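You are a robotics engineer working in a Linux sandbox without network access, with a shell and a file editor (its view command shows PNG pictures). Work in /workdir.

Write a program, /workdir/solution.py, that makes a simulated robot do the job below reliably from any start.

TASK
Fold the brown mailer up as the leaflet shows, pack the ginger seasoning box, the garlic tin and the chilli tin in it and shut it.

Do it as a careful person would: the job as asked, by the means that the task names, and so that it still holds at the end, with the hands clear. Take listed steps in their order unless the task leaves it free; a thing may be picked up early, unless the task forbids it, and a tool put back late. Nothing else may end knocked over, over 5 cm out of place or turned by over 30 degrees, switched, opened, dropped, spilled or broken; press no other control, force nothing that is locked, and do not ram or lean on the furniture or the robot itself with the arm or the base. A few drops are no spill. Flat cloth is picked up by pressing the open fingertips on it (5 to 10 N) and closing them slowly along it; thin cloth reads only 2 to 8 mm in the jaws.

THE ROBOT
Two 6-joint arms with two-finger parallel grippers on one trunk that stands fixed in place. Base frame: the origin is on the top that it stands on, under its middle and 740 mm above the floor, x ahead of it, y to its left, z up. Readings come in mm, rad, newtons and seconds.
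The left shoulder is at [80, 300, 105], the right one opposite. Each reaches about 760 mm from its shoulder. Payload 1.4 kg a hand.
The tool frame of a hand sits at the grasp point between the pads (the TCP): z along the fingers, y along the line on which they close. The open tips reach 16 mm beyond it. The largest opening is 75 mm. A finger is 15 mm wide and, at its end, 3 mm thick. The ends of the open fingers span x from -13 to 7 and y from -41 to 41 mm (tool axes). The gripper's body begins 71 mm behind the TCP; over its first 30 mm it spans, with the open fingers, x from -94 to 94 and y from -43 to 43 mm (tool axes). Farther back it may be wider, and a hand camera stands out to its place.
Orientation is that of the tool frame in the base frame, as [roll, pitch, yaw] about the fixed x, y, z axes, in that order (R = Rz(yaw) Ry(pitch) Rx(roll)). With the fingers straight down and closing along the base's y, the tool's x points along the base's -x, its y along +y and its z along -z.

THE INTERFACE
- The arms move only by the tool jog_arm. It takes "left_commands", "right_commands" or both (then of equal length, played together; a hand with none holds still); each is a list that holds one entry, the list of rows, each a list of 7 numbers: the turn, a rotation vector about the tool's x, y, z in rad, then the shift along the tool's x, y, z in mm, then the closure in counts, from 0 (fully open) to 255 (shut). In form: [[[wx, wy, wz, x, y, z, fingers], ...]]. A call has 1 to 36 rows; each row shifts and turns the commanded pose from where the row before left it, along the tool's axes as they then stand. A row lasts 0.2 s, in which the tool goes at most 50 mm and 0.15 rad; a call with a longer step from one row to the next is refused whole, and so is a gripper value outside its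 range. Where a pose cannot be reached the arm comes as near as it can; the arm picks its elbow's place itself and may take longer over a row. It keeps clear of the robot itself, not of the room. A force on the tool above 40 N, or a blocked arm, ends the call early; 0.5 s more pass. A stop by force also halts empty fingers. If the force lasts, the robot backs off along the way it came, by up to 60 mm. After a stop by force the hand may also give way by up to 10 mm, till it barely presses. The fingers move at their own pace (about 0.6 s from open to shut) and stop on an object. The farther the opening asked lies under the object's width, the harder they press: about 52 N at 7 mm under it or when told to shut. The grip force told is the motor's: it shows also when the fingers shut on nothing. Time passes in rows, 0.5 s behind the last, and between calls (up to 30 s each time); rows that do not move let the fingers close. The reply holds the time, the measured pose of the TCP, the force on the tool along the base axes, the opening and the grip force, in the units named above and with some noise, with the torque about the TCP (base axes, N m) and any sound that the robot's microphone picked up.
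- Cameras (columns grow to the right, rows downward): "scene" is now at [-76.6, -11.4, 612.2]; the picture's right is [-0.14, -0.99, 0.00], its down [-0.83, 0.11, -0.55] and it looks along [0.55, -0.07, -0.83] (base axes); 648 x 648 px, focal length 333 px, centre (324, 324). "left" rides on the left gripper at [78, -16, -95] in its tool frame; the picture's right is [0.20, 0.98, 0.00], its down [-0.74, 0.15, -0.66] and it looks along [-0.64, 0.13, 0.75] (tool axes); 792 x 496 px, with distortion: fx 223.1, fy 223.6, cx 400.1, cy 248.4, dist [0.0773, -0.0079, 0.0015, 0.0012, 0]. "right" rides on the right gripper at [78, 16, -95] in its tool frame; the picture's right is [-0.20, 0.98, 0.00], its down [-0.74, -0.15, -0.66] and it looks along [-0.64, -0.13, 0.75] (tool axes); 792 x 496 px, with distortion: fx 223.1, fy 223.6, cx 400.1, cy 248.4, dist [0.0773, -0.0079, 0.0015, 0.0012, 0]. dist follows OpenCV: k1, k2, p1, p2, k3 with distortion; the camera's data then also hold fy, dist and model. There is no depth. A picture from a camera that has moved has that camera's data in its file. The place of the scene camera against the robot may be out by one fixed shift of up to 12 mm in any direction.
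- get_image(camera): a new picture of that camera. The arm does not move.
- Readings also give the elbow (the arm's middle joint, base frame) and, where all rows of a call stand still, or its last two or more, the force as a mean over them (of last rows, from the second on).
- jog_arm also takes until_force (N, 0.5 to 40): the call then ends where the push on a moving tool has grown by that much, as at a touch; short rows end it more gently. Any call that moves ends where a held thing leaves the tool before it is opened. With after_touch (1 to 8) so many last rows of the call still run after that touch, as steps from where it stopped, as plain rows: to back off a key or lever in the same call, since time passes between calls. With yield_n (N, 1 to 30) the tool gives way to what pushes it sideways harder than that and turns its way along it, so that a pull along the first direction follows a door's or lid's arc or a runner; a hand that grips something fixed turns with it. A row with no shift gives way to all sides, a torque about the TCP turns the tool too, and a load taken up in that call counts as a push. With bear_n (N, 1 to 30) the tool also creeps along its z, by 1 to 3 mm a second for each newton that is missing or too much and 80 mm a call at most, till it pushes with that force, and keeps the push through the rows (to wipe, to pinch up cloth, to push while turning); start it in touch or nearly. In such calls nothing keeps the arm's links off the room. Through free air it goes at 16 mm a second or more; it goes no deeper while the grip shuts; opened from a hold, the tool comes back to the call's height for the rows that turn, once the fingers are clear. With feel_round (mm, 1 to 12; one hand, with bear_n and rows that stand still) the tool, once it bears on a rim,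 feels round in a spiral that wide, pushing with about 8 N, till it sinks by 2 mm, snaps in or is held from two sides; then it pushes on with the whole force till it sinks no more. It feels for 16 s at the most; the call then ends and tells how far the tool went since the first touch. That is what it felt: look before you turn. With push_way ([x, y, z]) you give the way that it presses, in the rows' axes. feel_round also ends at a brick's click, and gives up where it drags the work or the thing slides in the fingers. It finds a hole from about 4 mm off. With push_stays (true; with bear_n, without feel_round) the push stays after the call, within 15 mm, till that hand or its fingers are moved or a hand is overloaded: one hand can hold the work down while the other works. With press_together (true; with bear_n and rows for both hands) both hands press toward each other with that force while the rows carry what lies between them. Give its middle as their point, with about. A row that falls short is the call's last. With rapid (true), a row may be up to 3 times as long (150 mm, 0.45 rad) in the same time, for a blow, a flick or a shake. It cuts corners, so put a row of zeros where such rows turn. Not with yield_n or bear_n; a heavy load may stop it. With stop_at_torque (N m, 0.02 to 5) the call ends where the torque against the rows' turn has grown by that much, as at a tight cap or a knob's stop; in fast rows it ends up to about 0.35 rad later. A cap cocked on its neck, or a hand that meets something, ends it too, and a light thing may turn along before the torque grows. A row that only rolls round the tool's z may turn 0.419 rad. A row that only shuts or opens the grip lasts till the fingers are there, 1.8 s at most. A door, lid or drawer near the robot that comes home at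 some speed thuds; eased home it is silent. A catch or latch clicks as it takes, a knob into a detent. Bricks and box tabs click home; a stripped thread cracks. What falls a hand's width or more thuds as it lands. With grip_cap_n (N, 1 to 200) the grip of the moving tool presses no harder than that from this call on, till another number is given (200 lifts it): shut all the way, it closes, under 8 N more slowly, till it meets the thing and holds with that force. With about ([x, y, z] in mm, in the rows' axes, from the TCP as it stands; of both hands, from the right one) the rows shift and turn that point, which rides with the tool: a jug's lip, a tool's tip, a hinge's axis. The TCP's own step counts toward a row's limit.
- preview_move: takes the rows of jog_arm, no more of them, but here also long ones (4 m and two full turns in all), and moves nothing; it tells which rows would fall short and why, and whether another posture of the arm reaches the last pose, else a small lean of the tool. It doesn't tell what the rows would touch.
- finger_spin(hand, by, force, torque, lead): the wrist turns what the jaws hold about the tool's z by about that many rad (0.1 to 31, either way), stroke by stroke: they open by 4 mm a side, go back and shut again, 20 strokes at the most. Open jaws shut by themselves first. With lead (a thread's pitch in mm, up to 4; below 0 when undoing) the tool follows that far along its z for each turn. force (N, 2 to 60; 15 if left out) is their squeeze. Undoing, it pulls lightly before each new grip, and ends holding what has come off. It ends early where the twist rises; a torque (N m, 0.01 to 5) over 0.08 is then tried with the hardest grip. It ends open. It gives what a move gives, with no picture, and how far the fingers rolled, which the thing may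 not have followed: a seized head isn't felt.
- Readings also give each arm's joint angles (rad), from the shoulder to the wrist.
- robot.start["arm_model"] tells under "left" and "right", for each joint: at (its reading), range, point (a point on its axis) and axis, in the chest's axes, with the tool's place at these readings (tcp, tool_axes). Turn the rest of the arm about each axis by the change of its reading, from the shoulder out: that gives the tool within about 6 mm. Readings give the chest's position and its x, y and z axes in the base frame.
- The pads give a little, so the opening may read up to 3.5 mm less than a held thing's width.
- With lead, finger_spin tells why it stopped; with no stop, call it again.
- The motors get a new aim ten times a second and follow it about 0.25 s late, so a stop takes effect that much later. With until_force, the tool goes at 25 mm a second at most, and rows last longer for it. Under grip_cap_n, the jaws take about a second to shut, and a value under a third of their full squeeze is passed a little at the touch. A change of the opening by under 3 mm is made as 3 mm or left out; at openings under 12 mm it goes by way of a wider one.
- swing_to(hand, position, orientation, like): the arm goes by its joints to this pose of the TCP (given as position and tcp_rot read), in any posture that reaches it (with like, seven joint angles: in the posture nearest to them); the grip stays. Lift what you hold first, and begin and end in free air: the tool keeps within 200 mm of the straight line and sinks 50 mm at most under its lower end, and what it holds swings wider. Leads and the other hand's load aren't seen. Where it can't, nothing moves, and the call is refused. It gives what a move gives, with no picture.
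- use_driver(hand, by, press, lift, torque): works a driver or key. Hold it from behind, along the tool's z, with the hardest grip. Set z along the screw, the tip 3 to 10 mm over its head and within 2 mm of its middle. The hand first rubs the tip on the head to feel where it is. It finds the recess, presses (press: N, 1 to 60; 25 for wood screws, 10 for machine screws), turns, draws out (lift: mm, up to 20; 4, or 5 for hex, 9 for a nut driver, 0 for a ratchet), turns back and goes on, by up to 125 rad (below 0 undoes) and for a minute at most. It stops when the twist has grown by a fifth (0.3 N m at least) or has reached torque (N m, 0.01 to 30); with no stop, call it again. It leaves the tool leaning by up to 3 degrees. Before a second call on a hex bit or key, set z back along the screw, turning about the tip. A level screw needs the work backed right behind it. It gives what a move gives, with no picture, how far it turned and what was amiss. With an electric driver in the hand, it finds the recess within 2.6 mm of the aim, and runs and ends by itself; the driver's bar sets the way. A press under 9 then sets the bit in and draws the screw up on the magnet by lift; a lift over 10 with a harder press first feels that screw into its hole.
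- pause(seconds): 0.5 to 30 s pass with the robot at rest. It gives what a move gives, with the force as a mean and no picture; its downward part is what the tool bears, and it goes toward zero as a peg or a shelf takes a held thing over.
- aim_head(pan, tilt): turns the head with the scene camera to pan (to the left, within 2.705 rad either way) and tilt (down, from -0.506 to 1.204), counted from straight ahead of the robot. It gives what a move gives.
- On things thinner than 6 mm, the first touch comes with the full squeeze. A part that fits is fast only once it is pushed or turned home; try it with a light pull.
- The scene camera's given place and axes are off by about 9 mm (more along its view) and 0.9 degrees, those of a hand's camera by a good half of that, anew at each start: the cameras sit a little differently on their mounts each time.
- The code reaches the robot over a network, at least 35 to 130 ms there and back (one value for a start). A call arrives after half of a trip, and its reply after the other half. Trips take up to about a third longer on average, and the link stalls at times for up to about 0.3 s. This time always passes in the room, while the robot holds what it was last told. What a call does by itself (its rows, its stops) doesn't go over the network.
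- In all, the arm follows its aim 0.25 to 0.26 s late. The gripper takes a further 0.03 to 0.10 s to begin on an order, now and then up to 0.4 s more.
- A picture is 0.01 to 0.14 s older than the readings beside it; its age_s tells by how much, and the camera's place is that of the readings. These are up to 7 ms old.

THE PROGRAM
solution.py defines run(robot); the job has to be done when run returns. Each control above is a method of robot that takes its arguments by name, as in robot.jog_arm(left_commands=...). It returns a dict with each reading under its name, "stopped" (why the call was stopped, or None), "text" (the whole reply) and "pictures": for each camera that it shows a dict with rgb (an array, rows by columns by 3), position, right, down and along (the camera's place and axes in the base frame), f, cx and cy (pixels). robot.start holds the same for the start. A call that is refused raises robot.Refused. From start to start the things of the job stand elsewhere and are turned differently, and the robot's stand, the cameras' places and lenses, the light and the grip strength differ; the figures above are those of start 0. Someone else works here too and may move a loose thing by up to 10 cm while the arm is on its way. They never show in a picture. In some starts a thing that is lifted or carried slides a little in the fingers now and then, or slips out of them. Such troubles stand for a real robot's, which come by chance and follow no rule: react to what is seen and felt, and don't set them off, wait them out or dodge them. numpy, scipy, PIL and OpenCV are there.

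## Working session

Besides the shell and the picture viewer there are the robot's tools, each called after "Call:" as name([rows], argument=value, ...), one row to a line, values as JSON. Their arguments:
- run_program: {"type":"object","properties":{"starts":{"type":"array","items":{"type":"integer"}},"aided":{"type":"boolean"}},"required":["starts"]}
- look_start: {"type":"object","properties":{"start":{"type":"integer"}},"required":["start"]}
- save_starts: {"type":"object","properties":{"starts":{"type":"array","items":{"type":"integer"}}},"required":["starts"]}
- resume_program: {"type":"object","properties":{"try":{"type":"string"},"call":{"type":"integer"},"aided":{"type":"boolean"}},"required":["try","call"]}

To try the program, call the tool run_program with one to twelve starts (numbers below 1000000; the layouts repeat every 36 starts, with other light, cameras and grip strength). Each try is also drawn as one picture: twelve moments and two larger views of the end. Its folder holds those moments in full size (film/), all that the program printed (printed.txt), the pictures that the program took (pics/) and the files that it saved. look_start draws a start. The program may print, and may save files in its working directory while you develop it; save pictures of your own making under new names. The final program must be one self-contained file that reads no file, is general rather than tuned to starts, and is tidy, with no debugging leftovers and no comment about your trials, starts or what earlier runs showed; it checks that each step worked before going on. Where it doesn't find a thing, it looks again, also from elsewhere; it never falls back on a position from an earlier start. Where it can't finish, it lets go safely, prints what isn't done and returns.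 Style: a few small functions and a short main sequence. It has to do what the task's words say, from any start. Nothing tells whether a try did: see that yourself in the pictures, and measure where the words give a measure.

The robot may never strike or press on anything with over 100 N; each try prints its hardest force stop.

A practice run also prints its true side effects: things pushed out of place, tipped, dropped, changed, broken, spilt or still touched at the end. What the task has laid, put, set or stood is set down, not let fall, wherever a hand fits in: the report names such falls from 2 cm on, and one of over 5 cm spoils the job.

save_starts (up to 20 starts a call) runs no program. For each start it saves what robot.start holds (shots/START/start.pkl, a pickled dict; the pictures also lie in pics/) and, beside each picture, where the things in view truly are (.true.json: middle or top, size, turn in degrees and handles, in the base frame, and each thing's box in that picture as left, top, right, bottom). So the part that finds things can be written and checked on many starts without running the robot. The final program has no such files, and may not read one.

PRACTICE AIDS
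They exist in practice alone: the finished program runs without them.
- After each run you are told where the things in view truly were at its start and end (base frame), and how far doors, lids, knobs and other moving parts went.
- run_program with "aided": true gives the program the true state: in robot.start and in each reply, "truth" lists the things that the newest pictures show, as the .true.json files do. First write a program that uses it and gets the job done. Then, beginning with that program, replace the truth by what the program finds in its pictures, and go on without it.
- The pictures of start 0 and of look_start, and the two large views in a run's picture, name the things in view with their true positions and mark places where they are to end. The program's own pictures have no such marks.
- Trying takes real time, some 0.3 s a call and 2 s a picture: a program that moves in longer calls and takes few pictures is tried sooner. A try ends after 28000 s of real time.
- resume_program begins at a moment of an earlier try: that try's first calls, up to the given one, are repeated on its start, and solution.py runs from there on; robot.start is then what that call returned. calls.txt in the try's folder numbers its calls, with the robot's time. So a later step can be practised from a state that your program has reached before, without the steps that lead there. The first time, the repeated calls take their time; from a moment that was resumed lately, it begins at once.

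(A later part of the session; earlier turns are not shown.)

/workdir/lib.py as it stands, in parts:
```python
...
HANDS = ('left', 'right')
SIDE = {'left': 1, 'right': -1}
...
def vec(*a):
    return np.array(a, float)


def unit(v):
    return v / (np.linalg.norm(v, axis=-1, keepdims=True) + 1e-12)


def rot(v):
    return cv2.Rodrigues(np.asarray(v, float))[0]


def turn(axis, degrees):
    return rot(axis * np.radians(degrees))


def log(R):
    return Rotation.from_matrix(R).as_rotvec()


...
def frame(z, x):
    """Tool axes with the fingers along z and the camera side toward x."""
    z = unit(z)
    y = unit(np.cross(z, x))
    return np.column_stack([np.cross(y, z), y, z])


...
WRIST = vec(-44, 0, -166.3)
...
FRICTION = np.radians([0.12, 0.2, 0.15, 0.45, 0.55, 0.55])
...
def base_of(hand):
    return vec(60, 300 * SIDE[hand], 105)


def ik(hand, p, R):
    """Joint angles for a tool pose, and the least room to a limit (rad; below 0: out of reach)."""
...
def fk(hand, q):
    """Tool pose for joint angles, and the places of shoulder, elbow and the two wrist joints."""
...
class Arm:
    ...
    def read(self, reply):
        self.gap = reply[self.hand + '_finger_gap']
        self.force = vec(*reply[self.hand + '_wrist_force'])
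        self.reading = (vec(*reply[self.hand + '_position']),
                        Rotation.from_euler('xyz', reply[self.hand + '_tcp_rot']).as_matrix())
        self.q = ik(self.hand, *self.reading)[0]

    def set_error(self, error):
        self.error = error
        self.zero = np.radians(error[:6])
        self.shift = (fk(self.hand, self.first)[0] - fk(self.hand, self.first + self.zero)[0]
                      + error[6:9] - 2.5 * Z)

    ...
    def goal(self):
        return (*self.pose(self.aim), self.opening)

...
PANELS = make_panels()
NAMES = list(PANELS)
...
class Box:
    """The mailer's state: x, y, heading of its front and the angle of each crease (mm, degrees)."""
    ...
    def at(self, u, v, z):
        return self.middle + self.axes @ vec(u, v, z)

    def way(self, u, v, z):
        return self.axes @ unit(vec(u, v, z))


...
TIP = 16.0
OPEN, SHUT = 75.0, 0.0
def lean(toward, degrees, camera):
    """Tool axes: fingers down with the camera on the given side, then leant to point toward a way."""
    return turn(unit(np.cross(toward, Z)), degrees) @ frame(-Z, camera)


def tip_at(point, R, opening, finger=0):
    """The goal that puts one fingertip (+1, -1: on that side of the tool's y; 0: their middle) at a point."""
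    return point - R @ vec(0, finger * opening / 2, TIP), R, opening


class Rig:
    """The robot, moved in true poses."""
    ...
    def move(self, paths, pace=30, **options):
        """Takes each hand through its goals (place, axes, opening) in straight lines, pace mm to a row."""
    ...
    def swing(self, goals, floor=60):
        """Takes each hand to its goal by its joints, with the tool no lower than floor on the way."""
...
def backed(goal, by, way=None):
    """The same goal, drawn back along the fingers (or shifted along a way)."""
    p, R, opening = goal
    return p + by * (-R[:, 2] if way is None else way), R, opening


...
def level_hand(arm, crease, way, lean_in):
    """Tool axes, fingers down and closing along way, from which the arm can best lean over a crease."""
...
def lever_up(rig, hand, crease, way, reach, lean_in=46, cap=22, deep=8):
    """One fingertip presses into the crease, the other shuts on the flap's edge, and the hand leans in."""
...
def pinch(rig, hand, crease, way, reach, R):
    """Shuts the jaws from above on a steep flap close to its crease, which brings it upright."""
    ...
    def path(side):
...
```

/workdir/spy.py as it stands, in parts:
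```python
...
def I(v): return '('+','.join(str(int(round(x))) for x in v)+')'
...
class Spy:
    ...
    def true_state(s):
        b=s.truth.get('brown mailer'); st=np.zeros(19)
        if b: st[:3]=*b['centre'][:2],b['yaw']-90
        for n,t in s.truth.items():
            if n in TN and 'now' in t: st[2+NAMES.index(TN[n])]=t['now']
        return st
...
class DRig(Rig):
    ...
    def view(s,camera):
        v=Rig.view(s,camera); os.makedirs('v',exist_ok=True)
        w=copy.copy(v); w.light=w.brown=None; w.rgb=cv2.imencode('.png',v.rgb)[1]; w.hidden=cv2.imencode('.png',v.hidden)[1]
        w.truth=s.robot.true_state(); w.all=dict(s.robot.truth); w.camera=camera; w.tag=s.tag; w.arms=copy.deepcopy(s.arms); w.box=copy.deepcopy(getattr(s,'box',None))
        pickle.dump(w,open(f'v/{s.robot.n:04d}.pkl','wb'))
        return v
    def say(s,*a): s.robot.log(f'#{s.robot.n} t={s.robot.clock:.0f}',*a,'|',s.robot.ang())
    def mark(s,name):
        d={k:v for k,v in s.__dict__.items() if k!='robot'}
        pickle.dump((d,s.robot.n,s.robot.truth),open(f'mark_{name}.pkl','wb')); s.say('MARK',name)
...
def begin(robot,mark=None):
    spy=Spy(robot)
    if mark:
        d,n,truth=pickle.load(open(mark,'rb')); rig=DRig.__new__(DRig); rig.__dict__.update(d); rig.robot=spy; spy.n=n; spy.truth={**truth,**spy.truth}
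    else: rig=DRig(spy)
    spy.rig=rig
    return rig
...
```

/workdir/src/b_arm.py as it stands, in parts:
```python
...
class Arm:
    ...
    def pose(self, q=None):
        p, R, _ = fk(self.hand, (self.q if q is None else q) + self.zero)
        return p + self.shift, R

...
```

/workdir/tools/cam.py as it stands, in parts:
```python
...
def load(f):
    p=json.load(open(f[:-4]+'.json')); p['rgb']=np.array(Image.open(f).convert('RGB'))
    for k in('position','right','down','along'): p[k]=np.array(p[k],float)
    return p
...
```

View /workdir/runs/019_start20/film.png

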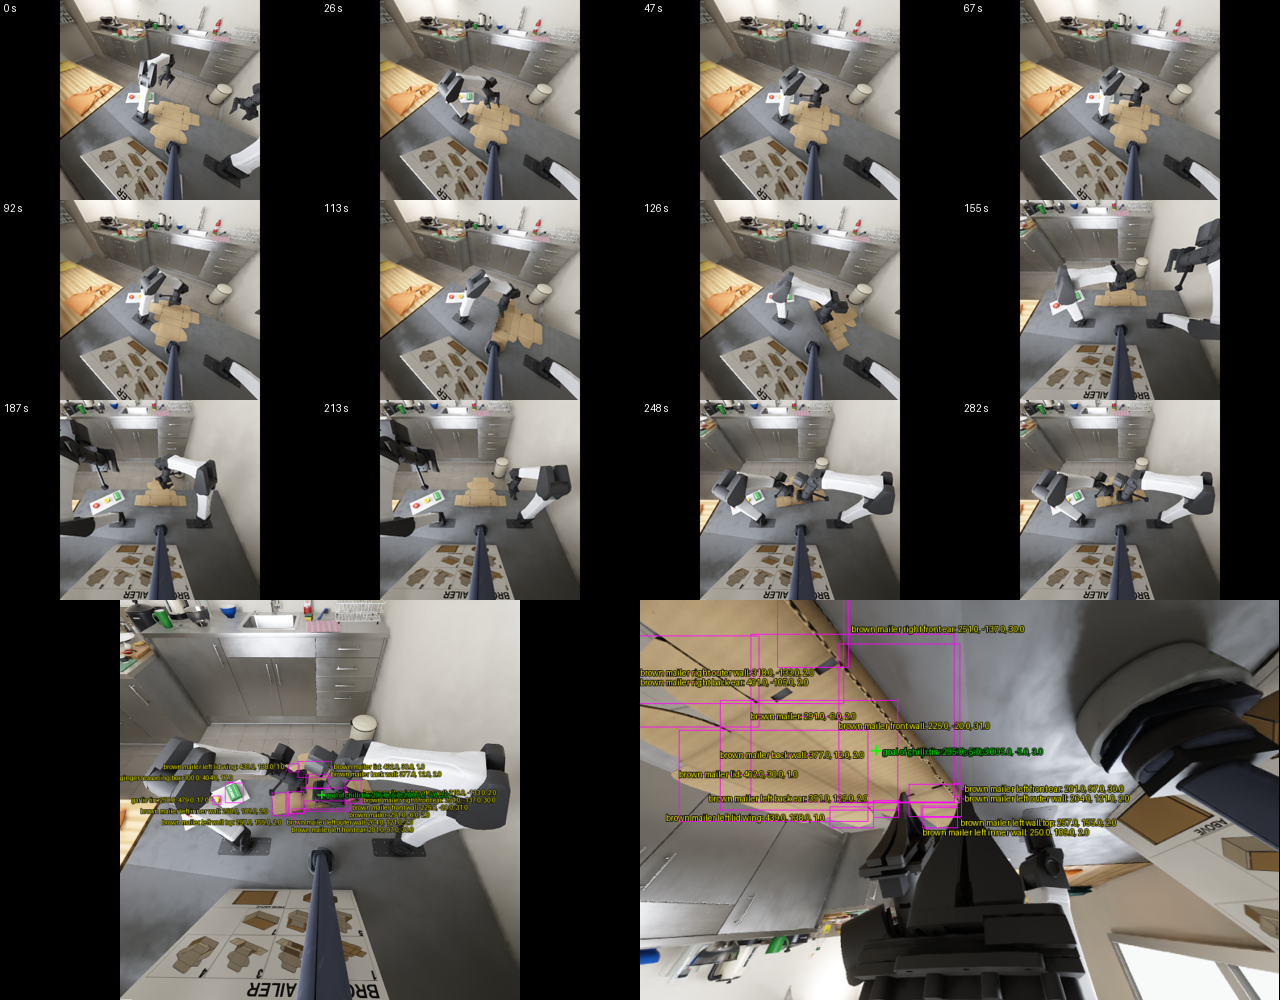

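```bash
cd /workdir && cat > cal/stiff.py <<'E'
import sys,pickle; sys.path.insert(0,'/workdir')
from lib import *
np.set_printoptions(precision=2,suppress=True,linewidth=200)
def raw(d):
    f=open(f'/workdir/runs/{d}/raw.pkl','rb'); o=[]
    try:
        while 1: o.append(pickle.load(f))
    except EOFError: return o
def jac6(h,q):
    p,R,_=fk(h,q); J=[]
    for d in np.eye(6):
        p1,R1,_=fk(h,q+d*1e-6); J.append(np.r_[(p1-p)/1e-3,log(R1@R.T)/1e-6])
    return np.array(J).T
if __name__=='__main__':
  D=[]
  for n,name,k,r,t in raw('019_start20'):
    if name!='jog_arm': continue
    for h in HANDS:
        if h+'_commands' not in k: continue
        p=vec(*r[h+'_position']); R=Rotation.from_euler('xyz',r[h+'_tcp_rot']).as_matrix()
        q=ik(h,p,R)[0]; qc=ik(h,*t[h][0])[0]; w=np.r_[r[h+'_wrist_force'],r[h+'_wrist_torque']]
        tau=jac6(h,q).T@w; D.append((q-qc,tau))
        if np.linalg.norm(w[:3])>5: print(n,h[0],'dq',np.degrees(q-qc),'tau',tau,'w',w)
  D=np.array(D)
  for j in range(6):
    a,b=D[:,0,j],D[:,1,j]; k=a@b/(a@a); print(j,round(k,1),'res',np.std(b-k*a).round(2),'sd',b.std().round(2))
E
python3 cal/stiff.py
```

```text
97 r dq [-0.04 -0.36 -0.17  1.01  0.08 -0.28] tau [-0.24 -2.85 -3.05 -0.12  0.1  -0.04] w [ 2.6  -0.8  11.7   0.02 -0.08  0.01]
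98 r dq [-0.06 -0.92 -0.54  2.04  0.07 -0.35] tau [-0.37 -5.36 -4.99  0.5   0.18 -0.06] w [ 2.2  -1.4  23.3  -0.01 -0.14  0.01]
99 r dq [ 0.27 -0.72 -0.13  3.25  0.12  0.46] tau [ 0.03 -3.49 -2.17  1.28 -0.03 -0.01] w [-1.9  -0.1  16.2  -0.03 -0.13  0.01]
100 r dq [-0.03 -0.67 -0.69  0.06  0.31 -0.49] tau [-0.42 -4.9  -5.13  0.14  0.19 -0.04] w [ 3.3  -1.4  21.8   0.    0.05 -0.02]
101 r dq [-0.14 -0.49 -0.76  1.74  3.06 -1.35] tau [-1.26 -4.51 -3.78  0.69  0.98 -0.25] w [ 1.   -5.2  19.6  -0.01 -0.22 -0.01]
102 r dq [ 0.24 -0.41 -0.71  1.34 -2.69  1.04] tau [ 0.53 -4.29 -3.76  0.57 -0.56  0.08] w [ 0.7   2.1  18.8   0.02 -0.15  0.05]
107 l dq [-0.1  -0.29 -0.48  1.23 -0.23  0.99] tau [-0.32 -1.95 -1.26  0.13 -0.27  0.12] w [-1.4   2.6   7.8   0.06  0.05  0.02]
108 l dq [-0.33 -0.56 -0.61  1.18 -1.52  1.17] tau [-0.7  -3.2  -2.21  0.05 -0.43  0.18] w [-1.7   4.3  12.5   0.04  0.05  0.07]
109 l dq [-0.31 -0.78 -0.87  1.   -2.5   1.63] tau [-1.5  -5.4  -3.71  0.06 -0.63  0.23] w [-2.4   8.4  21.2   0.07  0.07  0.06]
112 r dq [ 0.14 -0.24  0.22  1.46 -0.79  1.36] tau [ 0.89 -0.29  0.93  1.06 -0.5   0.24] w [-5.   -2.    1.7   0.01 -0.02 -0.02]
113 r dq [ 0.07 -0.38 -0.04  2.69 -1.96  1.44] tau [ 0.61 -1.47 -0.73  0.52 -0.42  0.2 ] w [-2.8  -0.2   5.9  -0.05  0.07 -0.04]
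118 r dq [ 0.22 -0.11 -0.31  4.81 -3.36  1.34] tau [ 0.97 -1.35 -0.02  0.97 -0.68  0.18] w [-4.7  -1.3   5.9   0.09  0.07  0.06]
0 77.5 res 0.36 sd 0.42
1 174.7 res 1.05 sd 1.68
2 167.4 res 1.22 sd 1.52
3 8.1 res 0.38 sd 0.42
4 12.9 res 0.12 sd 0.27
5 6.7 res 0.05 sd 0.09
```

```bash
cd /workdir && cat > solution.py <<'E'
import sys; sys.path.insert(0,'/workdir')
from spy import *
@guarded
def run(robot):
    rig=begin(robot,'/workdir/runs/018_start20/mark_placed.pkl'); box=rig.box; rig.loud=False
    h,o='left','right'; arm=rig.arms[h]
    rig.view('scene')
    def sync():
        if not getattr(lib,'DRY',0): box.state=rig.robot.true_state()
    def bend(a):
        sync(); c,w=box.at(56.5,-30,3),box.way(1,0,0); ax=np.cross(w,Z); R=level_hand(arm,c,w,a-90)
        pinch(rig,h,c,w,63.5*np.cos(np.radians(box['front'])),R); foot=c-1.5*Z
        g=lambda b,op,r=9: tip_at(foot+turn(ax,b-90)@Z*r,turn(ax,b-90)@R,op)
        rig.move({h:[g(b,SHUT) for b in np.linspace(90,a,4)[1:]]},25,hold=1); rig.say('held',a,I(arm.force))
        m=box['front']; m=np.clip(m,50,120)
        rig.move({h:[g((a+m)/2,SHUT),g(m,SHUT,12),g(m,30,12),g(m,40,80)]},25,hold=1); rig.say('   free')
    def push(a):
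        sync(); c,w=box.at(56.5,-30,1.5),box.way(1,0,0); ax=np.cross(w,Z); R=frame(-Z,Y)
        g=lambda b: tip_at(c+turn(ax,b)@(45*w+4*Z),R,SHUT); m=box['front']+25
        rig.swing({h:backed(g(m),50,Z)}); rig.move({h:[g(b) for b in np.linspace(m,a,6)]},15,hold=2); rig.say('pushed',a,I(arm.force))
        rig.move({h:[g(b) for b in np.linspace(a,m,6)[1:]]+[backed(g(m),50,Z)]},20,hold=1); rig.say('   free')
    bend(90); bend(45); bend(90); bend(45); push(25); push(2); push(2)
    sync()
    if box['front']>42: bend(90); bend(110); bend(130)
    else:
        rig.tag='lever'; lever_up(rig,h,box.at(56.5,-45,3),box.way(1,0,0),63.5*np.cos(np.radians(box['front']))); rig.say('lever'); sync()
        if box['front']>42: bend(90); bend(110); bend(130)
    sync(); rig.loud=True; rig.tag='hold'
    R=lean(-Y,42,Y); g=tip_at(box.at(-32,-25,3)+7*abs(R[2,0])*Z,R,36)
    rig.swing({h:backed(g,80,Z)}); rig.move({h:[backed(g,6,Z)]}); rig.move({h:[backed(g,1,vec(0,9,-13))]},6)
    R=lean(Y,30,-Y); rig.tag='over'; A=rig.arms[o]
    for top in (160,185):
        sync(); c,w=box.at(56.5,15,1.5),box.way(1,0,0); ax=np.cross(w,Z); m=box['front']-20
        g=lambda b: tip_at(c+turn(ax,b)@(50*w-4*Z),R,SHUT); d=np.zeros(3)
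        rig.swing({o:backed(g(m),70,Z)}); rig.move({o:[g(m)]})
        for b in [100,120,135,148,160,170,178,185]:
            if b>top: break
            rig.move({o:[backed(g(b),1,d)]},15,hold=2); d=np.clip(d+(g(b)[0]-A.pose()[0])*(1,1,0),-25,25)
        rig.move({o:[g(b) for b in np.linspace(top,m,7)[1:]]+[backed(g(m),70,Z)]},30,hold=1)
    rig.mark('end')
E
python3 tools/dry.py 20; tail -1 /tmp/dry_start20/log.txt
```

```text
dry time 153
#188 t=153 MARK end | T(246,115,2)15 
```

Call:
resume_program(try="018_start20", call=93, aided=true)

```text
start 20: the program ran to its end; ended at 358 s after 88 calls; force stops 5, the hardest at 49 N; side effects: kit box is still touched; picture: runs/020_start20/film.png
truly, at the start (base frame, mm): brown mailer middle [246.0, 115.0, 2.0], turned 105.0 degrees; ginger seasoning box middle [297.0, 403.0, 17.0], turned 33.0 degrees; brown mailer inside top [243.0, 114.0, 3.0], turned 105.0 degrees; garlic tin middle [248.0, 478.0, 17.0], turned 33.0 degrees; chilli tin middle [199.0, 553.0, 17.0], turned 33.0 degrees; brown mailer right front ear middle [300.0, 253.0, 2.0], turned to -0.0 degrees (shut 90.0, open 0.0); brown mailer front wall middle [331.0, 137.0, 2.0], turned to 0.0 degrees (shut 90.0, open 0.0); brown mailer right outer wall middle [213.0, 241.0, 2.0], turned to -0.0 degrees (shut 90.0, open 0.0); brown mailer right wall top middle [204.0, 274.0, 2.0], turned to 0.0 degrees (shut 90.0, open 0.0); brown mailer right inner wall middle [196.0, 307.0, 2.0], turned to 0.0 degrees (shut 90.0, open 0.0); white prep board middle [248.0, 478.0, 4.0], turned 33.0 degrees; brown mailer left inner wall middle [297.0, -78.0, 2.0], turned to 0.0 degrees (shut 90.0, open 0.0); brown mailer left wall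 top middle [288.0, -44.0, 2.0], turned to 0.0 degrees (shut 90.0, open 0.0); brown mailer left front ear middle [361.0, 21.0, 2.0], turned to -0.0 degrees (shut 90.0, open 0.0); brown mailer right back ear middle [132.0, 209.0, 2.0], turned to 0.0 degrees (shut 90.0, open 0.0); brown mailer left outer wall middle [280.0, -11.0, 2.0], turned to -0.0 degrees (shut 90.0, open 0.0)
truly, at the end (base frame, mm): brown mailer middle [299.0, 30.0, 2.0], turned -62.0 degrees; ginger seasoning box middle [300.0, 404.0, 17.0], turned 34.0 degrees; brown mailer inside top [302.0, 32.0, 3.0], turned -62.0 degrees; garlic tin middle [250.0, 479.0, 17.0], turned 34.0 degrees; chilli tin middle [200.0, 554.0, 17.0], turned 34.0 degrees; brown mailer front wall middle [239.0, -2.0, 31.0], turned to 68.0 degrees (shut 90.0, open 0.0); brown mailer left front ear middle [182.0, 104.0, 30.0], turned to -0.0 degrees (shut 90.0, open 0.0); brown mailer left outer wall middle [237.0, 145.0, 2.0], turned to 0.0 degrees (shut 90.0, open 0.0); brown mailer back wall middle [377.0, 72.0, 2.0], turned to 0.2 degrees (shut 90.0, open 0.0); brown mailer left wall top middle [221.0, 176.0, 2.0], turned to -0.0 degrees (shut 90.0, open 0.0); brown mailer left back ear middle [318.0, 177.0, 2.0], turned to 0.6 degrees (shut 90.0, open 0.0); brown mailer right front ear middle [296.0, -107.0, 29.0], turned to -0.0 degrees (shut 90.0, open 0.0); brown mailer left inner wall middle [205.0, 206.0, 2.0], turned to -0.0 degrees (shut 90.0, open 0.0); brown mailer right outer wall middle [360.0, -84.0, 2.0], turned to 0.0 degrees (shut 90.0, open 0.0); brown mailer right back ear middle [432.0, -34.0, 2.0], turned to 0.5 degrees (shut 90.0, open 0.0); brown mailer right wall top middle [377.0, -115.0,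 2.0], turned to 0.1 degrees (shut 90.0, open 0.0)
truly, parts that move: brown mailer right front ear turns from 90 (shut) to 0 (open) degrees: -0 at the start, -0 to -0 on the way, -0 at the end; brown mailer front wall turns from 90 (shut) to 0 (open) degrees: 0 at the start, 0 to 128.7 on the way, 68 at the end; brown mailer right outer wall turns from 90 (shut) to 0 (open) degrees: -0 at the start, -0.1 to 0.3 on the way, 0 at the end; brown mailer right wall top turns from 90 (shut) to 0 (open) degrees: 0 at the start, 0 to 0.1 on the way, 0.1 at the end; brown mailer right inner wall turns from 90 (shut) to 0 (open) degrees: 0 at the start, -0.1 to 0 on the way, -0.1 at the end; brown mailer left inner wall turns from 90 (shut) to 0 (open) degrees: 0 at the start, -0.1 to 0 on the way, -0 at the end; brown mailer left wall top turns from 90 (shut) to 0 (open) degrees: 0 at the start, -0.1 to 0 on the way, -0 at the end; brown mailer left front ear turns from 90 (shut) to 0 (open) degrees: -0 at the start, -0 to -0 on the way, -0 at the end
```

```bash
cd /workdir && cut -c1-170 runs/020_start20/log.txt
```

```text
#101 t=213 held 90 (1,-2,0) | T(270,6,2)179 fr=89
#102 t=217    free | T(265,5,2)179 fr=64
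#109 t=228 held 45 (0,0,3) | T(267,5,2)179 fr=44
#110 t=231    free | T(270,7,2)179 fr=59
#117 t=240 held 90 (1,-2,0) | T(273,7,2)179 fr=89
#118 t=243    free | T(268,6,2)179 fr=62
#125 t=254 held 45 (-1,1,4) | T(271,6,2)179 fr=44
#126 t=257    free | T(274,7,2)179 fr=57
#128 t=262 pushed 25 (1,-1,0) | T(254,8,2)181 fr=47
#129 t=264    free | T(254,8,2)181 fr=49
#131 t=268 pushed 2 (1,0,8) | T(219,7,9)181 t7 fr=30
#132 t=270    free | T(220,7,2)181 t1 fr=49
#134 t=274 pushed 2 (0,0,3) | T(199,6,22)182 t21 fr=26
#135 t=277    free | T(203,3,2)182 t1 fr=47
#142 t=286 held 90 (1,2,-1) | T(208,5,2)182 fr=89
   TEXT ["left hand out of reach, approached as far as the arm can: row 10 (row 10: the arm would meet the robot's body; short by 2.0 mm and 0.07 rad)"]
#143 carry L(139,31,11) e(46,2,-51) F(1,0,0) g2 STOP out of reach | T(203,4,2)182 fr=55
#143 t=288    free | T(203,4,2)182 fr=55
#150 t=299 held 110 (-1,3,0) | T(208,6,2)183 t1 fr=108
   TEXT ["left hand out of reach, approached as far as the arm can: row 16 (row 16: the arm would meet the robot's body; short by 21.0 mm and 0.017 rad)"]
#151 carry L(141,30,16) e(41,0,-51) F(1,2,-1) g33 STOP out of reach | T(203,4,2)182 fr=58
#151 t=303    free | T(203,4,2)182 fr=58
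#158 t=314 held 130 (-2,2,2) | T(208,6,2)183 fr=129
   TEXT ["left hand out of reach, approached as far as the arm can: row 22 (row 22: the arm would meet the robot's body; short by 17.0 mm and 0.0 rad)"]
#159 carry L(109,32,54) e(7,1,-15) F(0,1,-1) g40 STOP out of reach | T(198,5,2)182 fr=59
#159 t=319    free | T(198,5,2)182 fr=59
#160 hold L(227,37,88) e(-2,6,0) F(0,-1,0) g36  | T(258,5,2)178 fr=63
#161 hold L(223,39,12) e(-5,8,-2) F(0,-1,1) g36  | T(257,5,2)178 fr=57
#162 hold L(228,33,7) e(-1,-7,11) F(-2,7,18) g36  | T(261,-2,2)177 fr=57
#163 over R(160,-12,98) e(-2,-1,-1) F(0,-1,1) g0  | T(261,-3,2)177 fr=57
#164 over R(158,-16,28) e(-4,-4,-1) F(1,1,1) g0  | T(261,-3,2)177 fr=57
#165 over R(201,-15,50) e(-7,-1,-1) F(-4,-1,0) g0  | T(277,8,2)188 fr=71
#166 over R(208,-15,49) e(-23,-1,3) F(-6,-2,9) g0  | T(280,12,2)191 fr=73
#167 over R(216,-14,48) e(-40,0,8) F(-11,-6,21) g0  | T(285,16,2)194 fr=75
#168 over R(217,-14,45) e(-49,1,12) F(-12,-9,29) g0  | T(285,17,2)195 fr=76
#169 over R(214,-13,39) e(-56,4,16) F(-13,-8,34) g0  | T(285,17,2)195 fr=76
#170 over R(162,-11,99) e(0,1,0) F(1,0,-2) g0  | T(285,17,2)195 fr=66
#171 over R(199,-22,105) e(1,0,0) F(-1,-1,-1) g0  | T(285,17,2)195 fr=66
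#172 over R(196,-25,33) e(-2,-3,-1) F(0,0,1) g0  | T(285,17,2)195 fr=66
#173 over R(224,-17,48) e(-13,-6,-3) F(-6,-2,-3) g0  | T(289,22,2)200 fr=77
#174 over R(226,-17,47) e(-40,-15,1) F(-11,-7,13) g0  | T(290,23,2)201 fr=77
#175 over R(228,-15,44) e(-58,-26,5) F(-14,-14,25) g0  | T(290,23,2)201 fr=80
#176 over R(223,-15,49) e(-70,-37,18) F(0,-3,11) g0 STOP stopped in row 3 (right hand): the force on the tool passed  | T(290,23,2)201 fr=81
#177 over R(225,-13,49) e(-74,-36,26) F(0,-3,10) g0 STOP stopped in row 6 (right hand): the force on the tool passed  | T(291,25,2)202 fr=82
#178 over R(223,-11,49) e(-78,-36,34) F(-1,-6,11) g0 STOP stopped in row 6 (right hand): the force on the tool passed  | T(291,25,2)202 fr=82
#179 over R(223,-10,48) e(-80,-35,40) F(1,-6,13) g0 STOP stopped in row 5 (right hand): the force on the tool passed  | T(291,26,2)202 fr=82
#180 over R(222,-9,48) e(-80,-34,46) F(0,-6,14) g0 STOP stopped in row 6 (right hand): the force on the tool passed  | T(291,26,2)202 fr=82
#181 over R(200,-22,99) e(2,0,-6) F(0,1,-1) g0  | T(299,30,2)208 fr=68
#181 t=358 MARK end | T(299,30,2)208 fr=68
```

```bash
cd /workdir
MUJOCO_GL=osmesa python3 -c "
import mujoco
m=mujoco.MjModel.from_xml_string('<mujoco><worldbody><geom size=\".1\"/></worldbody></mujoco>')
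r=mujoco.Renderer(m,64,64);print('ok')" 2>&1 | tail -1; MUJOCO_GL=egl python3 -c "
import mujoco
m=mujoco.MjModel.from_xml_string('<mujoco><worldbody><geom size=\".1\"/></worldbody></mujoco>')
r=mujoco.Renderer(m,64,64);print('ok')" 2>&1 | tail -1; ls runs/019_start20/film runs/019_start20/v; python3 tools/v.py -c 180 170 480 380 -k 3 -g 0.6 -o b -n 1 19_20:120
```

```text
AttributeError: 'NoneType' object has no attribute 'glGetError'
AttributeError: 'NoneType' object has no attribute 'eglQueryString'
runs/019_start20/film:
00_0s.png
01_26s.png
02_47s.png
03_67s.png
04_92s.png
05_113s.png
06_126s.png
07_155s.png
08_187s.png
09_213s.png
10_248s.png
11_282s.png

runs/019_start20/v:
0094.pkl
0120.pkl
0121.pkl
0137.pkl
```

View /workdir/out/a.png

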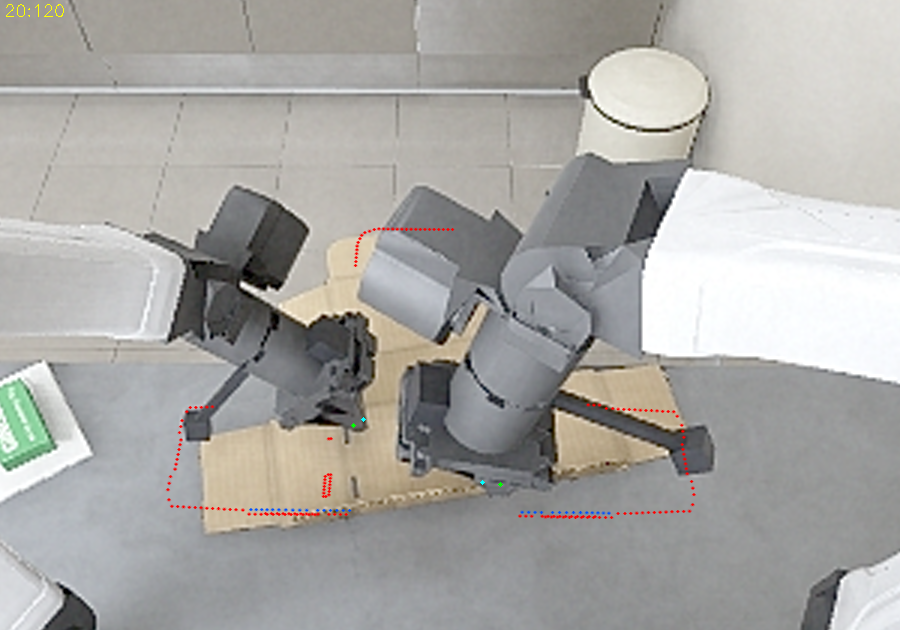

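```bash
mkdir -p /workdir/sim && cd /workdir && cat > sim/replica.py <<'E'
"""Local MuJoCo stand-in for the robot and the mailer (development only)."""
import sys,pickle,copy; sys.path.insert(0,'/workdir')
import mujoco, lib
from lib import *
from scipy.spatial import ConvexHull
K=vec(250,330,330,16,15,9); DT=0.002
def f(*a): return ' '.join(f'{x:.6g}' for x in np.ravel(a))
def mm(*a): return f(np.ravel(a)/1000)
def arm_xml(h,err):
    s=-SIDE[h]; j=lambda i,ax,ref=0: f'<joint name="{h}{i}" axis="{f(ax)}" ref="{ref}" armature="{.1 if i<3 else .004}" damping="{K[i]*.05}" frictionloss="{K[i]*FRICTION[i]}"/>'
    I=lambda m:f'<inertial pos="0 0 0" mass="{m}" diaginertia="{f([m*.002]*3)}"/>'
    G='class="g"'; fing=''
    for sg,n in((1,'a'),(-1,'b')):
        fing+=f'<body name="{h}{n}" gravcomp="1">{I(.05)}<joint name="{h}{n}" type="slide" axis="0 {sg} 0" range="-0.0005 0.0375" damping="40" armature=".2"/><geom name="{h}_tip{n}" class="pad" mesh="tip{n}"/><geom name="{h}_root{n}" class="pad" mesh="root{n}"/></body>'
    cy=16*s
    return f'''<body pos="{mm(base_of(h)+err[:3])}" gravcomp="1">{I(1)}<joint name="{h}sag" type="slide" axis="0 0 1" stiffness="6000" damping="200"/>
<body gravcomp="1">{I(.5)}{j(0,Z*s)}<body pos=".02 0 0" gravcomp="1">{I(.5)}{j(1,Y)}<geom name="{h}_upper" {G} type="capsule" fromto="0 0 0 0 0 .264" size=".04"/>
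<body pos="0 0 .264" gravcomp="1">{I(.5)}{j(2,Y,np.pi/2)}<geom name="{h}_fore" {G} type="capsule" fromto="0 0 .03 .245 0 .06" size=".035"/>
<body pos=".245 0 .06" gravcomp="1">{I(.3)}{j(3,Y)}<geom name="{h}_link" {G} type="capsule" fromto="0 0 0 .074 0 0" size=".033"/><geom name="{h}_m5" {G} type="box" pos=".074 0 .06" size=".03 .03 .03"/>
<body pos=".074 0 0" gravcomp="1">{I(.3)}{j(4,-Z*s,np.pi/2)}<body gravcomp="1">{I(.3)}{j(5,X*s)}
<body name="{h}" pos="{mm(rot(Y*np.pi/2)@(-WRIST+err[3:6]))}" quat="{f(Rotation.from_matrix(rot(Y*np.pi/2)@rot(np.radians(err[6:]))).as_quat()[[3,0,1,2]])}" gravcomp="1">{I(.1)}
<geom name="{h}_body" {G} type="box" pos="{mm(-42,0,-74)}" size="{mm(48,44,13)}"/><geom name="{h}_motor" {G} type="cylinder" pos="{mm(-44,0,-120)}" size=".031 .04"/>
<geom name="{h}_cam" {G} type="box" pos="{mm(80,cy,-98)}" size="{mm(13,13,13)}"/><geom name="{h}_stick" {G} type="capsule" fromto="{mm(-15,cy*.4,-125,78,cy,-100)}" size=".005"/>
{fing}</body></body></body></body></body></body></body></body>'''
def model_xml(P):
    assets=''
    for sg,n in((1,'a'),(-1,'b')):
        ring=lambda z,x0,t:[(x,sg*y,z) for x in(x0,7) for y in(0,t)]
        assets+=f'<mesh name="tip{n}" vertex="{mm(ring(16,-7,3)+ring(-14,-26,3+30*P["slope"]))}"/><mesh name="root{n}" vertex="{mm(ring(-14,-26,3+30*P["slope"])+ring(-58,-80,3+66*P["slope"]))}"/>'
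    def panel(n):
        nonlocal assets
        parent,pt,way,o=PANELS[n]; o=o.copy()
        if n.startswith('inner'): o[:,1]=o[:,1].clip(-230,230)
        if n=='base': o[:,1]=o[:,1].clip(-97,97); o[:,0]=o[:,0].clip(-55.2,55.2)
        o=o[ConvexHull(o).vertices]; assets+=f'<mesh name="{n}" vertex="{mm([(*p,z) for p in o for z in (0,3)])}"/>'
        kids=''.join(panel(c) for c in NAMES if PANELS[c][0]==n)
        g=f'<geom name="{n}" class="card" mesh="{n}"/>'
        if not parent: return f'<body name="base"><freejoint name="base"/>{g}{kids}</body>'
        t=np.cross(way,Z)[:2]; on=o[abs((o-pt[:2])@way[:2])<1]@t; k=P['k']*np.ptp(on)/1000
        return f'<body name="{n}"><joint name="{n}" pos="{mm(pt)}" axis="{f(way[1],-way[0],0)}" stiffness="{k}" damping="{k*.04}" frictionloss="{k*np.radians(8)}" solimpfriction=".99 .99 .001" armature="2e-5" range="-2.5 3.1"/>{g}{kids}</body>'
    box=panel('base'); arms=''.join(arm_xml(h,P['err'][h]) for h in HANDS)
    act=''.join(f'<position joint="{h}{i}" kp="{K[i]}"/>' for h in HANDS for i in range(6))+''.join(f'<position name="{h}{n}" joint="{h}{n}" kp="15000" forcelimited="true" forcerange="-52 52"/>' for h in HANDS for n in 'ab')
    eq=''.join(f'<joint joint1="{h}a" joint2="{h}b" solref=".004 1" solimp=".99 .999 .001"/>' for h in HANDS)
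    return f'''<mujoco><compiler angle="radian"/><option timestep="{DT}" integrator="implicitfast" cone="elliptic" impratio="5" iterations="30"><flag multiccd="enable"/></option>
<default><geom solref=".004 1" solimp=".98 .995 .001"/><default class="g"><geom contype="1" conaffinity="6" friction="{P['body']}" priority="2"/></default><default class="pad"><geom type="mesh" contype="1" conaffinity="6" friction="{P['pad']} .004" condim="4" priority="2"/></default>
<default class="card"><geom type="mesh" contype="2" conaffinity="7" density="150" friction="{P['card']}"/></default></default>
<asset>{assets}</asset><worldbody><geom name="table" type="box" contype="4" conaffinity="3" priority="1" friction="{P['table']}" pos="{mm(P['edge']-500,0,-20)}" size=".5 .8 .02"/>{arms}{box}</worldbody><equality>{eq}</equality><actuator>{act}</actuator></mujoco>'''
START=pickle.load(open('/workdir/shots/20/start.pkl','rb'))
class Sim:
    class Refused(Exception): pass
    def __init__(s,seed=0,noise=1.0,**over):
        r=s.rng=np.random.default_rng(seed); u=lambda a,b:(a+b)/2+noise*r.uniform(-1,1)*(b-a)/2
        s.noise=noise; s.P=P=dict(k=u(.6,.9),pad=u(.8,1.1),body=.7,card=u(.4,.7),table=u(.5,.8),edge=u(335,450),slope=u(.27,.38),err={h:noise*r.normal(0,[.7,.7,.5,.7,.7,.3,.3,.3,.3]) for h in HANDS}); P.update(over)
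        m=s.m=mujoco.MjModel.from_xml_string(model_xml(P)); d=s.d=mujoco.MjData(m)
        s.qa={h:np.array([m.joint(f'{h}{i}').qposadr[0] for i in range(6)]) for h in HANDS}
        s.ha=np.array([m.joint(n).qposadr[0] for n in NAMES[1:]]); s.hi=np.zeros(16); s.lo=np.zeros(16); s.b0=m.joint('base').qposadr[0]
        s.cmd={}; s.grip={}; s.cap={}; s.target={}; s.ga={}; s.latched=set(); s.film=[]; s.bumps={}; s.fmax=0; s.n=0; s.tag=''
        s.owner=np.array([0 if m.geom(i).name.startswith('left_') else 1 if m.geom(i).name.startswith('right_') else -1 for i in range(m.ngeom)])
        for i,h in enumerate(HANDS):
            p,R=vec(300,300*SIDE[h],300),lean(X,45,-X); s.cmd[h]=(p,R); q=ik(h,p,R)[0]; d.qpos[s.qa[h]]=q; d.ctrl[6*i:6*i+6]=q; s.target[h]=q
            s.grip[h]=s.ga[h]=75.; s.cap[h]=52
            for n in 'ab': d.joint(h+n).qpos=.0375; d.actuator(h+n).ctrl=.0375
        s.put(230,0,180)
    def put(s,x,y,front,peaks={}):
        a=np.radians(front)/2; s.d.qpos[s.b0:s.b0+7]=x/1e3,y/1e3,0.0002,np.cos(a),0,0,np.sin(a)
        for n,p in peaks.items():
            i=NAMES.index(n)-1; s.hi[i]=p; s.d.qpos[s.ha[i]]=np.radians(.6*(p-30)+6)
        s.plastic(); mujoco.mj_forward(s.m,s.d); s.start=dict(START,**s.reply())
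    def angles(s): return np.degrees(s.d.qpos[s.ha])
    def state(s):
        b=s.d.body('base'); R=b.xmat.reshape(3,3); return np.r_[b.xpos[:2]*1e3,np.degrees(np.arctan2(R[1,0],R[0,0]))%360,s.angles()]
    def plastic(s):
        a=s.angles(); s.hi=np.maximum(s.hi,a); s.lo=np.minimum(s.lo,a)
        rest=.6*(s.hi-30).clip(0)+.6*(s.lo+30).clip(None,0)
        for sd in '+-':
            i=[NAMES.index(n+sd)-1 for n in('outer','top','inner')]
            if sd not in s.latched and abs(a[i].sum()-270)<4 and a[i[0]]>85:
                s.latched.add(sd)
                for n in('outer','top','inner'): s.m.joint(n+sd).stiffness[:]*=10; s.m.joint(n+sd).damping[:]*=10
            if sd in s.latched: rest[i]=90
        s.m.qpos_spring[s.ha]=np.radians(rest)
    def forces(s):
        F=np.zeros((2,3)); w=np.zeros(6); c=s.d.contact; o=s.owner[c.geom]
        for i in np.flatnonzero(o.max(1)>=0):
            mujoco.mj_contactForce(s.m,s.d,i,w); g=c.frame[i].reshape(3,3).T@w[:3]; k=int(o[i,1]>=0); F[o[i,k]]+=g*(1 if k else -1)
            a,b=s.m.geom(c.geom[i,k]).name,s.m.geom(c.geom[i,1-k]).name
            if w[0]>.3 and '_tip' not in a and '_root' not in a: key=a[0].upper()+a[a.index('_'):]+':'+b; s.bumps[key]=max(s.bumps.get(key,0),w[0])
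        return F
    def tick(s):
        d=s.d
        for i,h in enumerate(HANDS):
            d.ctrl[6*i:6*i+6]+=(s.target[h]-d.ctrl[6*i:6*i+6])*.12
            s.ga[h]+=np.clip(s.grip[h]-s.ga[h],-2.5,2.5)
            for n in 'ab': a=s.m.actuator(h+n); a.forcerange[:]=-s.cap[h],52; d.ctrl[a.id]=(s.ga[h]-(8 if s.ga[h]<.5 else 0))/2000
        mujoco.mj_step(s.m,d,10); s.plastic(); s.n+=1
        if s.n%10==0: s.film.append((s.tag,d.geom_xpos.copy(),d.geom_xmat.copy()))
    def reading(s,h): return fk(h,s.d.qpos[s.qa[h]])[:2]
    def reply(s,stopped=None):
        r=dict(text='',stopped=stopped,clock=s.d.time); F=s.forces()
        for i,h in enumerate(HANDS):
            p,R=s.reading(h); r[h+'_position']=p; r[h+'_tcp_rot']=Rotation.from_matrix(R).as_euler('xyz')
            r[h+'_finger_gap']=max(0,2000*s.d.joint(h+'a').qpos[0]-.7); r[h+'_wrist_force']=F[i]+s.rng.normal(0,1.2*s.noise,3); r[h+'_wrist_torque']=np.zeros(3)
        return r
    def jog_arm(s,until_force=None,grip_cap_n=None,**k):
        rows={h:k[h+'_commands'][0] for h in HANDS if h+'_commands' in k}; stopped=None; F0=s.forces()
        for h in rows:
            if grip_cap_n: s.cap[h]=min(grip_cap_n,52)
        for i in range(len(next(iter(rows.values())))):
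            old=dict(s.cmd); n=10
            for h in rows:
                assert np.linalg.norm(rows[h][i][:3])<.15 and np.linalg.norm(rows[h][i][3:6])<50
                s.grip[h]=75*(1-rows[h][i][6]/255)
                if until_force: n=max(n,int(np.linalg.norm(rows[h][i][3:6])*2))
            for t in range(1,n+1):
                for h in rows:
                    r=np.array(rows[h][i][:6])*t/n; p,R=old[h]; s.cmd[h]=(p+R@r[3:],R@rot(r[:3]))
                    if t%2==0: s.target[h]=ik(h,*s.cmd[h])[0]
                s.tick()
                if t%2==0:
                    F=s.forces(); big=np.linalg.norm(F,axis=1).max(); s.fmax=max(s.fmax,big)
                    if big>40: stopped='force'
                    if until_force and max(np.linalg.norm((F-F0)[HANDS.index(h)]) for h in rows)>until_force: stopped='touch'
                    if stopped: break
            if stopped:
                for h in rows: s.cmd[h]=s.reading(h); s.target[h]=ik(h,*s.cmd[h])[0]
                break
        for _ in range(30): s.tick()
        return s.reply(stopped)
    def pause(s,seconds):
        for _ in range(int(seconds*50)): s.tick()
        return s.reply()
    def aim_head(s,**k): return s.reply()
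    def shapes(s):
        if not hasattr(s,'_sh'):
            s._sh=[]; m=s.m
            for i in range(m.ngeom):
                g=m.geom(i); z=g.size; t=g.type[0]; ring=np.array([(np.cos(a),np.sin(a),0) for a in np.arange(10)*np.pi/5])*z[0]
                if t==7: k=g.dataid[0]; v=m.mesh_vert[m.mesh_vertadr[k]:][:m.mesh_vertnum[k]].astype(float)
                elif t==6: v=np.array([(a,b,c) for a in(-1,1) for b in(-1,1) for c in(-1,1)])*z
                else: v=np.r_[ring+Z*z[1],ring-Z*z[1]]
                H=ConvexHull(v); n=g.name
                col=(225,225,225) if n=='table' else (90,110,170) if n.startswith('left_') else (100,160,100) if n.startswith('right_') else (235,150,90) if 'ear' in n else (200,120,160) if 'wing' in n else (230,200,110) if n[:3] in('inn','top','tuc') else (205,165,115)
                s._sh.append((n,v,H.equations,H.simplices,col))
        return s._sh
    def draw(s,frame=-1,az=200,el=30,span=420,size=330,centre=None):
        tag,xp,xm=s.film[frame]; e=vec(np.cos(np.radians(az))*np.cos(np.radians(el)),np.sin(np.radians(az))*np.cos(np.radians(el)),np.sin(np.radians(el)))
        r=unit(np.cross(Z,e)); A=np.array([r,np.cross(r,e),e]); c=vec(*s.state()[:2],55) if centre is None else vec(*centre); k=size/span
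        im=np.full((size,size,3),255,np.uint8); zb=np.full((size,size),-1e9); ids=np.full((size,size),-1); yy,xx=np.mgrid[:size,:size]
        for i,(n,v,eq,tri,col) in enumerate(s.shapes()):
            if n.endswith(('upper','fore')): continue
            R=A@xm[i].reshape(3,3); w=(v@R.T*1e3+A@(xp[i]*1e3-c))*k+(size/2,size/2,0)
            for t,q in zip(tri,eq):
                nn=R@q[:3]
                if nn[2]<1e-3: continue
                mk=np.zeros((size,size),np.uint8); cv2.fillConvexPoly(mk,np.int32(w[t,:2]*16),1,shift=4); mk=mk>0
                z=(w[t[0],2]-((xx[mk]-w[t[0],0])*nn[0]+(yy[mk]-w[t[0],1])*nn[1])/nn[2]).clip(w[t,2].min(),w[t,2].max()); ok=z>zb[mk]; a,b=yy[mk][ok],xx[mk][ok]
                zb[a,b]=z[ok]; im[a,b]=np.array(col)*(.55+.45*abs(nn@unit(vec(.3,-.5,.8)))); ids[a,b]=i
        im[1:,1:][(ids[1:,1:]!=ids[:-1,1:])|(ids[1:,1:]!=ids[1:,:-1])]=40
        cv2.putText(im,f'{frame} {tag}',(3,12),0,.4,(200,0,0),1); return im
    def sheet(s,frames,cols=4,views=({},),out='/workdir/out/a.png'):
        from PIL import Image
        ims=[s.draw(fr,**v) for v in views for fr in frames]
        while len(ims)%cols: ims.append(ims[0]*0+255)
        Image.fromarray(np.vstack([np.hstack(ims[i:i+cols]) for i in range(0,len(ims),cols)])).save(out)
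def I(v): return '('+','.join(str(int(round(x))) for x in v)+')'
SH={n:(''.join(w[0] for w in n.rstrip('+-').split()) if 'ear' in n else n.rstrip('+-')[:2])+(n[-1] if n[-1] in '+-' else '') for n in NAMES}
def show(st): return I(st[:3])+' '+' '.join(f"{SH[n]}={a:.0f}" for n,a in zip(NAMES[1:],st[3:]) if abs(a)>2.5)
class SRig(Rig):
    loud=False
    def __init__(s,sim):
        Rig.__init__(s,sim)
        for a in s.arms.values(): a.set_error(np.r_[np.zeros(8),2.5,np.zeros(6)])
    def play(s,plans,**k):
        r=Rig.play(s,plans,**k); sim=s.robot
        if s.loud or (r and r!='touch' and s.loud is not None):
            o=f'{len(sim.film)-1} {sim.tag}'
            for h in plans: a=s.arms[h]; p,R=a.pose(); o+=f" {h[0].upper()}{I(p+R[:,2]*TIP)} e{I(p-a.goal[0])} F{I(a.force)} g{a.gap:.0f}"
            print(o,r or '','|',show(sim.state()),' '.join(f'{k}{v:.0f}' for k,v in sim.bumps.items())); sim.bumps={}
        return r
    def say(s,*a):
        sim=s.robot
        if s.loud is not None: print(len(sim.film)-1,*a,'|',show(sim.state()),' '.join(f'{k}{v:.0f}' for k,v in sim.bumps.items())); sim.bumps={}
def look(rig,box,*a,**k):
    sim=rig.robot; box.state[:]=sim.state()+sim.noise*sim.rng.normal(0,np.r_[1,1,.4,np.ones(16)*1.5]); return True
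lib.look=look
def fresh(seed=0,noise=1.0,pose=(230,0,180),peaks={},**over):
    sim=Sim(seed,noise,**over); sim.put(*pose,peaks); sim.pause(.5); rig=SRig(sim); box=Box(*pose); look(rig,box); return sim,rig,box
E
cat > /tmp/t1.py <<'E'
import sys,time; sys.path.insert(0,'/workdir/sim')
from replica import *
t=time.time(); sim,rig,box=fresh(0,0,(246,115,15),edge=375); rig.loud=True
for i in range(3):
    lever_up(rig,'left',box.at(56.5,45,3),box.way(1,0,0),63.5*np.cos(np.radians(box['front']))); look(rig,box)
print(sim.d.time,time.time()-t); n=len(sim.film); sim.sheet(np.linspace(20,n-1,8).astype(int),views=[dict(az=-75,el=15)])
E
python3 /tmp/t1.py
```

```text
19  L(323,180,71) e(0,-2,-1) F(0,0,0) g73  | (246,115,15)  
25  L(322,180,6) e(-1,-2,0) F(0,0,0) g73  | (246,115,15)  
29  L(322,181,4) e(0,-1,-1) F(0,0,0) g73  | (246,115,15)  
33  L(323,182,5) e(1,0,-1) F(0,0,0) g73  | (246,115,15)  
39  L(322,183,-1) e(0,1,5) F(2,-1,17) g73  | (246,115,15)  
47  L(327,185,-1) e(4,2,6) F(3,0,18) g45  | (245,115,15)  
52  L(317,183,2) e(0,0,0) F(-2,-2,5) g0 force | (250,117,15)  
74  L(330,183,82) e(6,1,-1) F(0,0,0) g74  | (244,114,15)  
79  L(327,182,70) e(6,0,-2) F(0,0,0) g73  | (244,114,15)  
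85  L(328,182,5) e(8,0,-1) F(0,0,0) g73  | (244,114,15)  
89  L(324,182,3) e(4,0,-2) F(0,0,0) g73  | (244,114,15)  
93  L(319,182,5) e(-1,0,-1) F(0,0,0) g73  | (244,114,15)  
99  L(322,180,-2) e(2,-2,5) F(2,-1,21) g73  | (244,114,15)  
107  L(324,181,-1) e(4,-1,5) F(3,0,22) g49  | (243,114,15)  
126  L(308,177,10) e(7,1,-3) F(0,0,0) g0  | (247,116,15)  
140  L(327,182,82) e(6,1,-1) F(0,0,0) g74  | (246,115,15)  
145  L(329,183,70) e(6,0,-2) F(0,0,0) g73  | (246,115,15)  
151  L(331,182,5) e(8,0,-1) F(0,0,0) g73  | (246,115,15)  
155  L(327,182,3) e(4,0,-2) F(0,0,0) g73  | (246,115,15)  
159  L(322,182,5) e(-1,0,-1) F(0,0,0) g73  | (246,115,15)  
166  L(325,180,-2) e(2,-2,5) F(2,-1,21) g73  | (246,116,15)  
174  L(327,181,-1) e(4,-1,5) F(3,0,22) g46  | (245,115,15)  
193  L(310,178,9) e(7,1,-3) F(0,0,0) g0  | (248,117,15)  
207  L(330,183,82) e(6,1,-1) F(0,0,0) g74  | (247,116,15)  
41.66000000000495 3.444955587387085
```

```bash
cd /workdir && cat > /tmp/t1.py <<'E'
import sys,time; sys.path.insert(0,'/workdir/sim')
from replica import *
t=time.time(); sim,rig,box=fresh(0,0,(246,115,15),edge=375); rig.loud=False
lever_up(rig,'left',box.at(56.5,45,3),box.way(1,0,0),63.5*np.cos(np.radians(box['front']))); look(rig,box)
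sim.sheet([33,39,41,42,43,44,46,50],views=[dict(az=-75,el=2,span=110,centre=box.at(88,45,20))])
E
python3 /tmp/t1.py
```

```text
52  L(317,183,2) e(0,0,0) F(-2,-2,5) g0 force | (250,117,15)  
```

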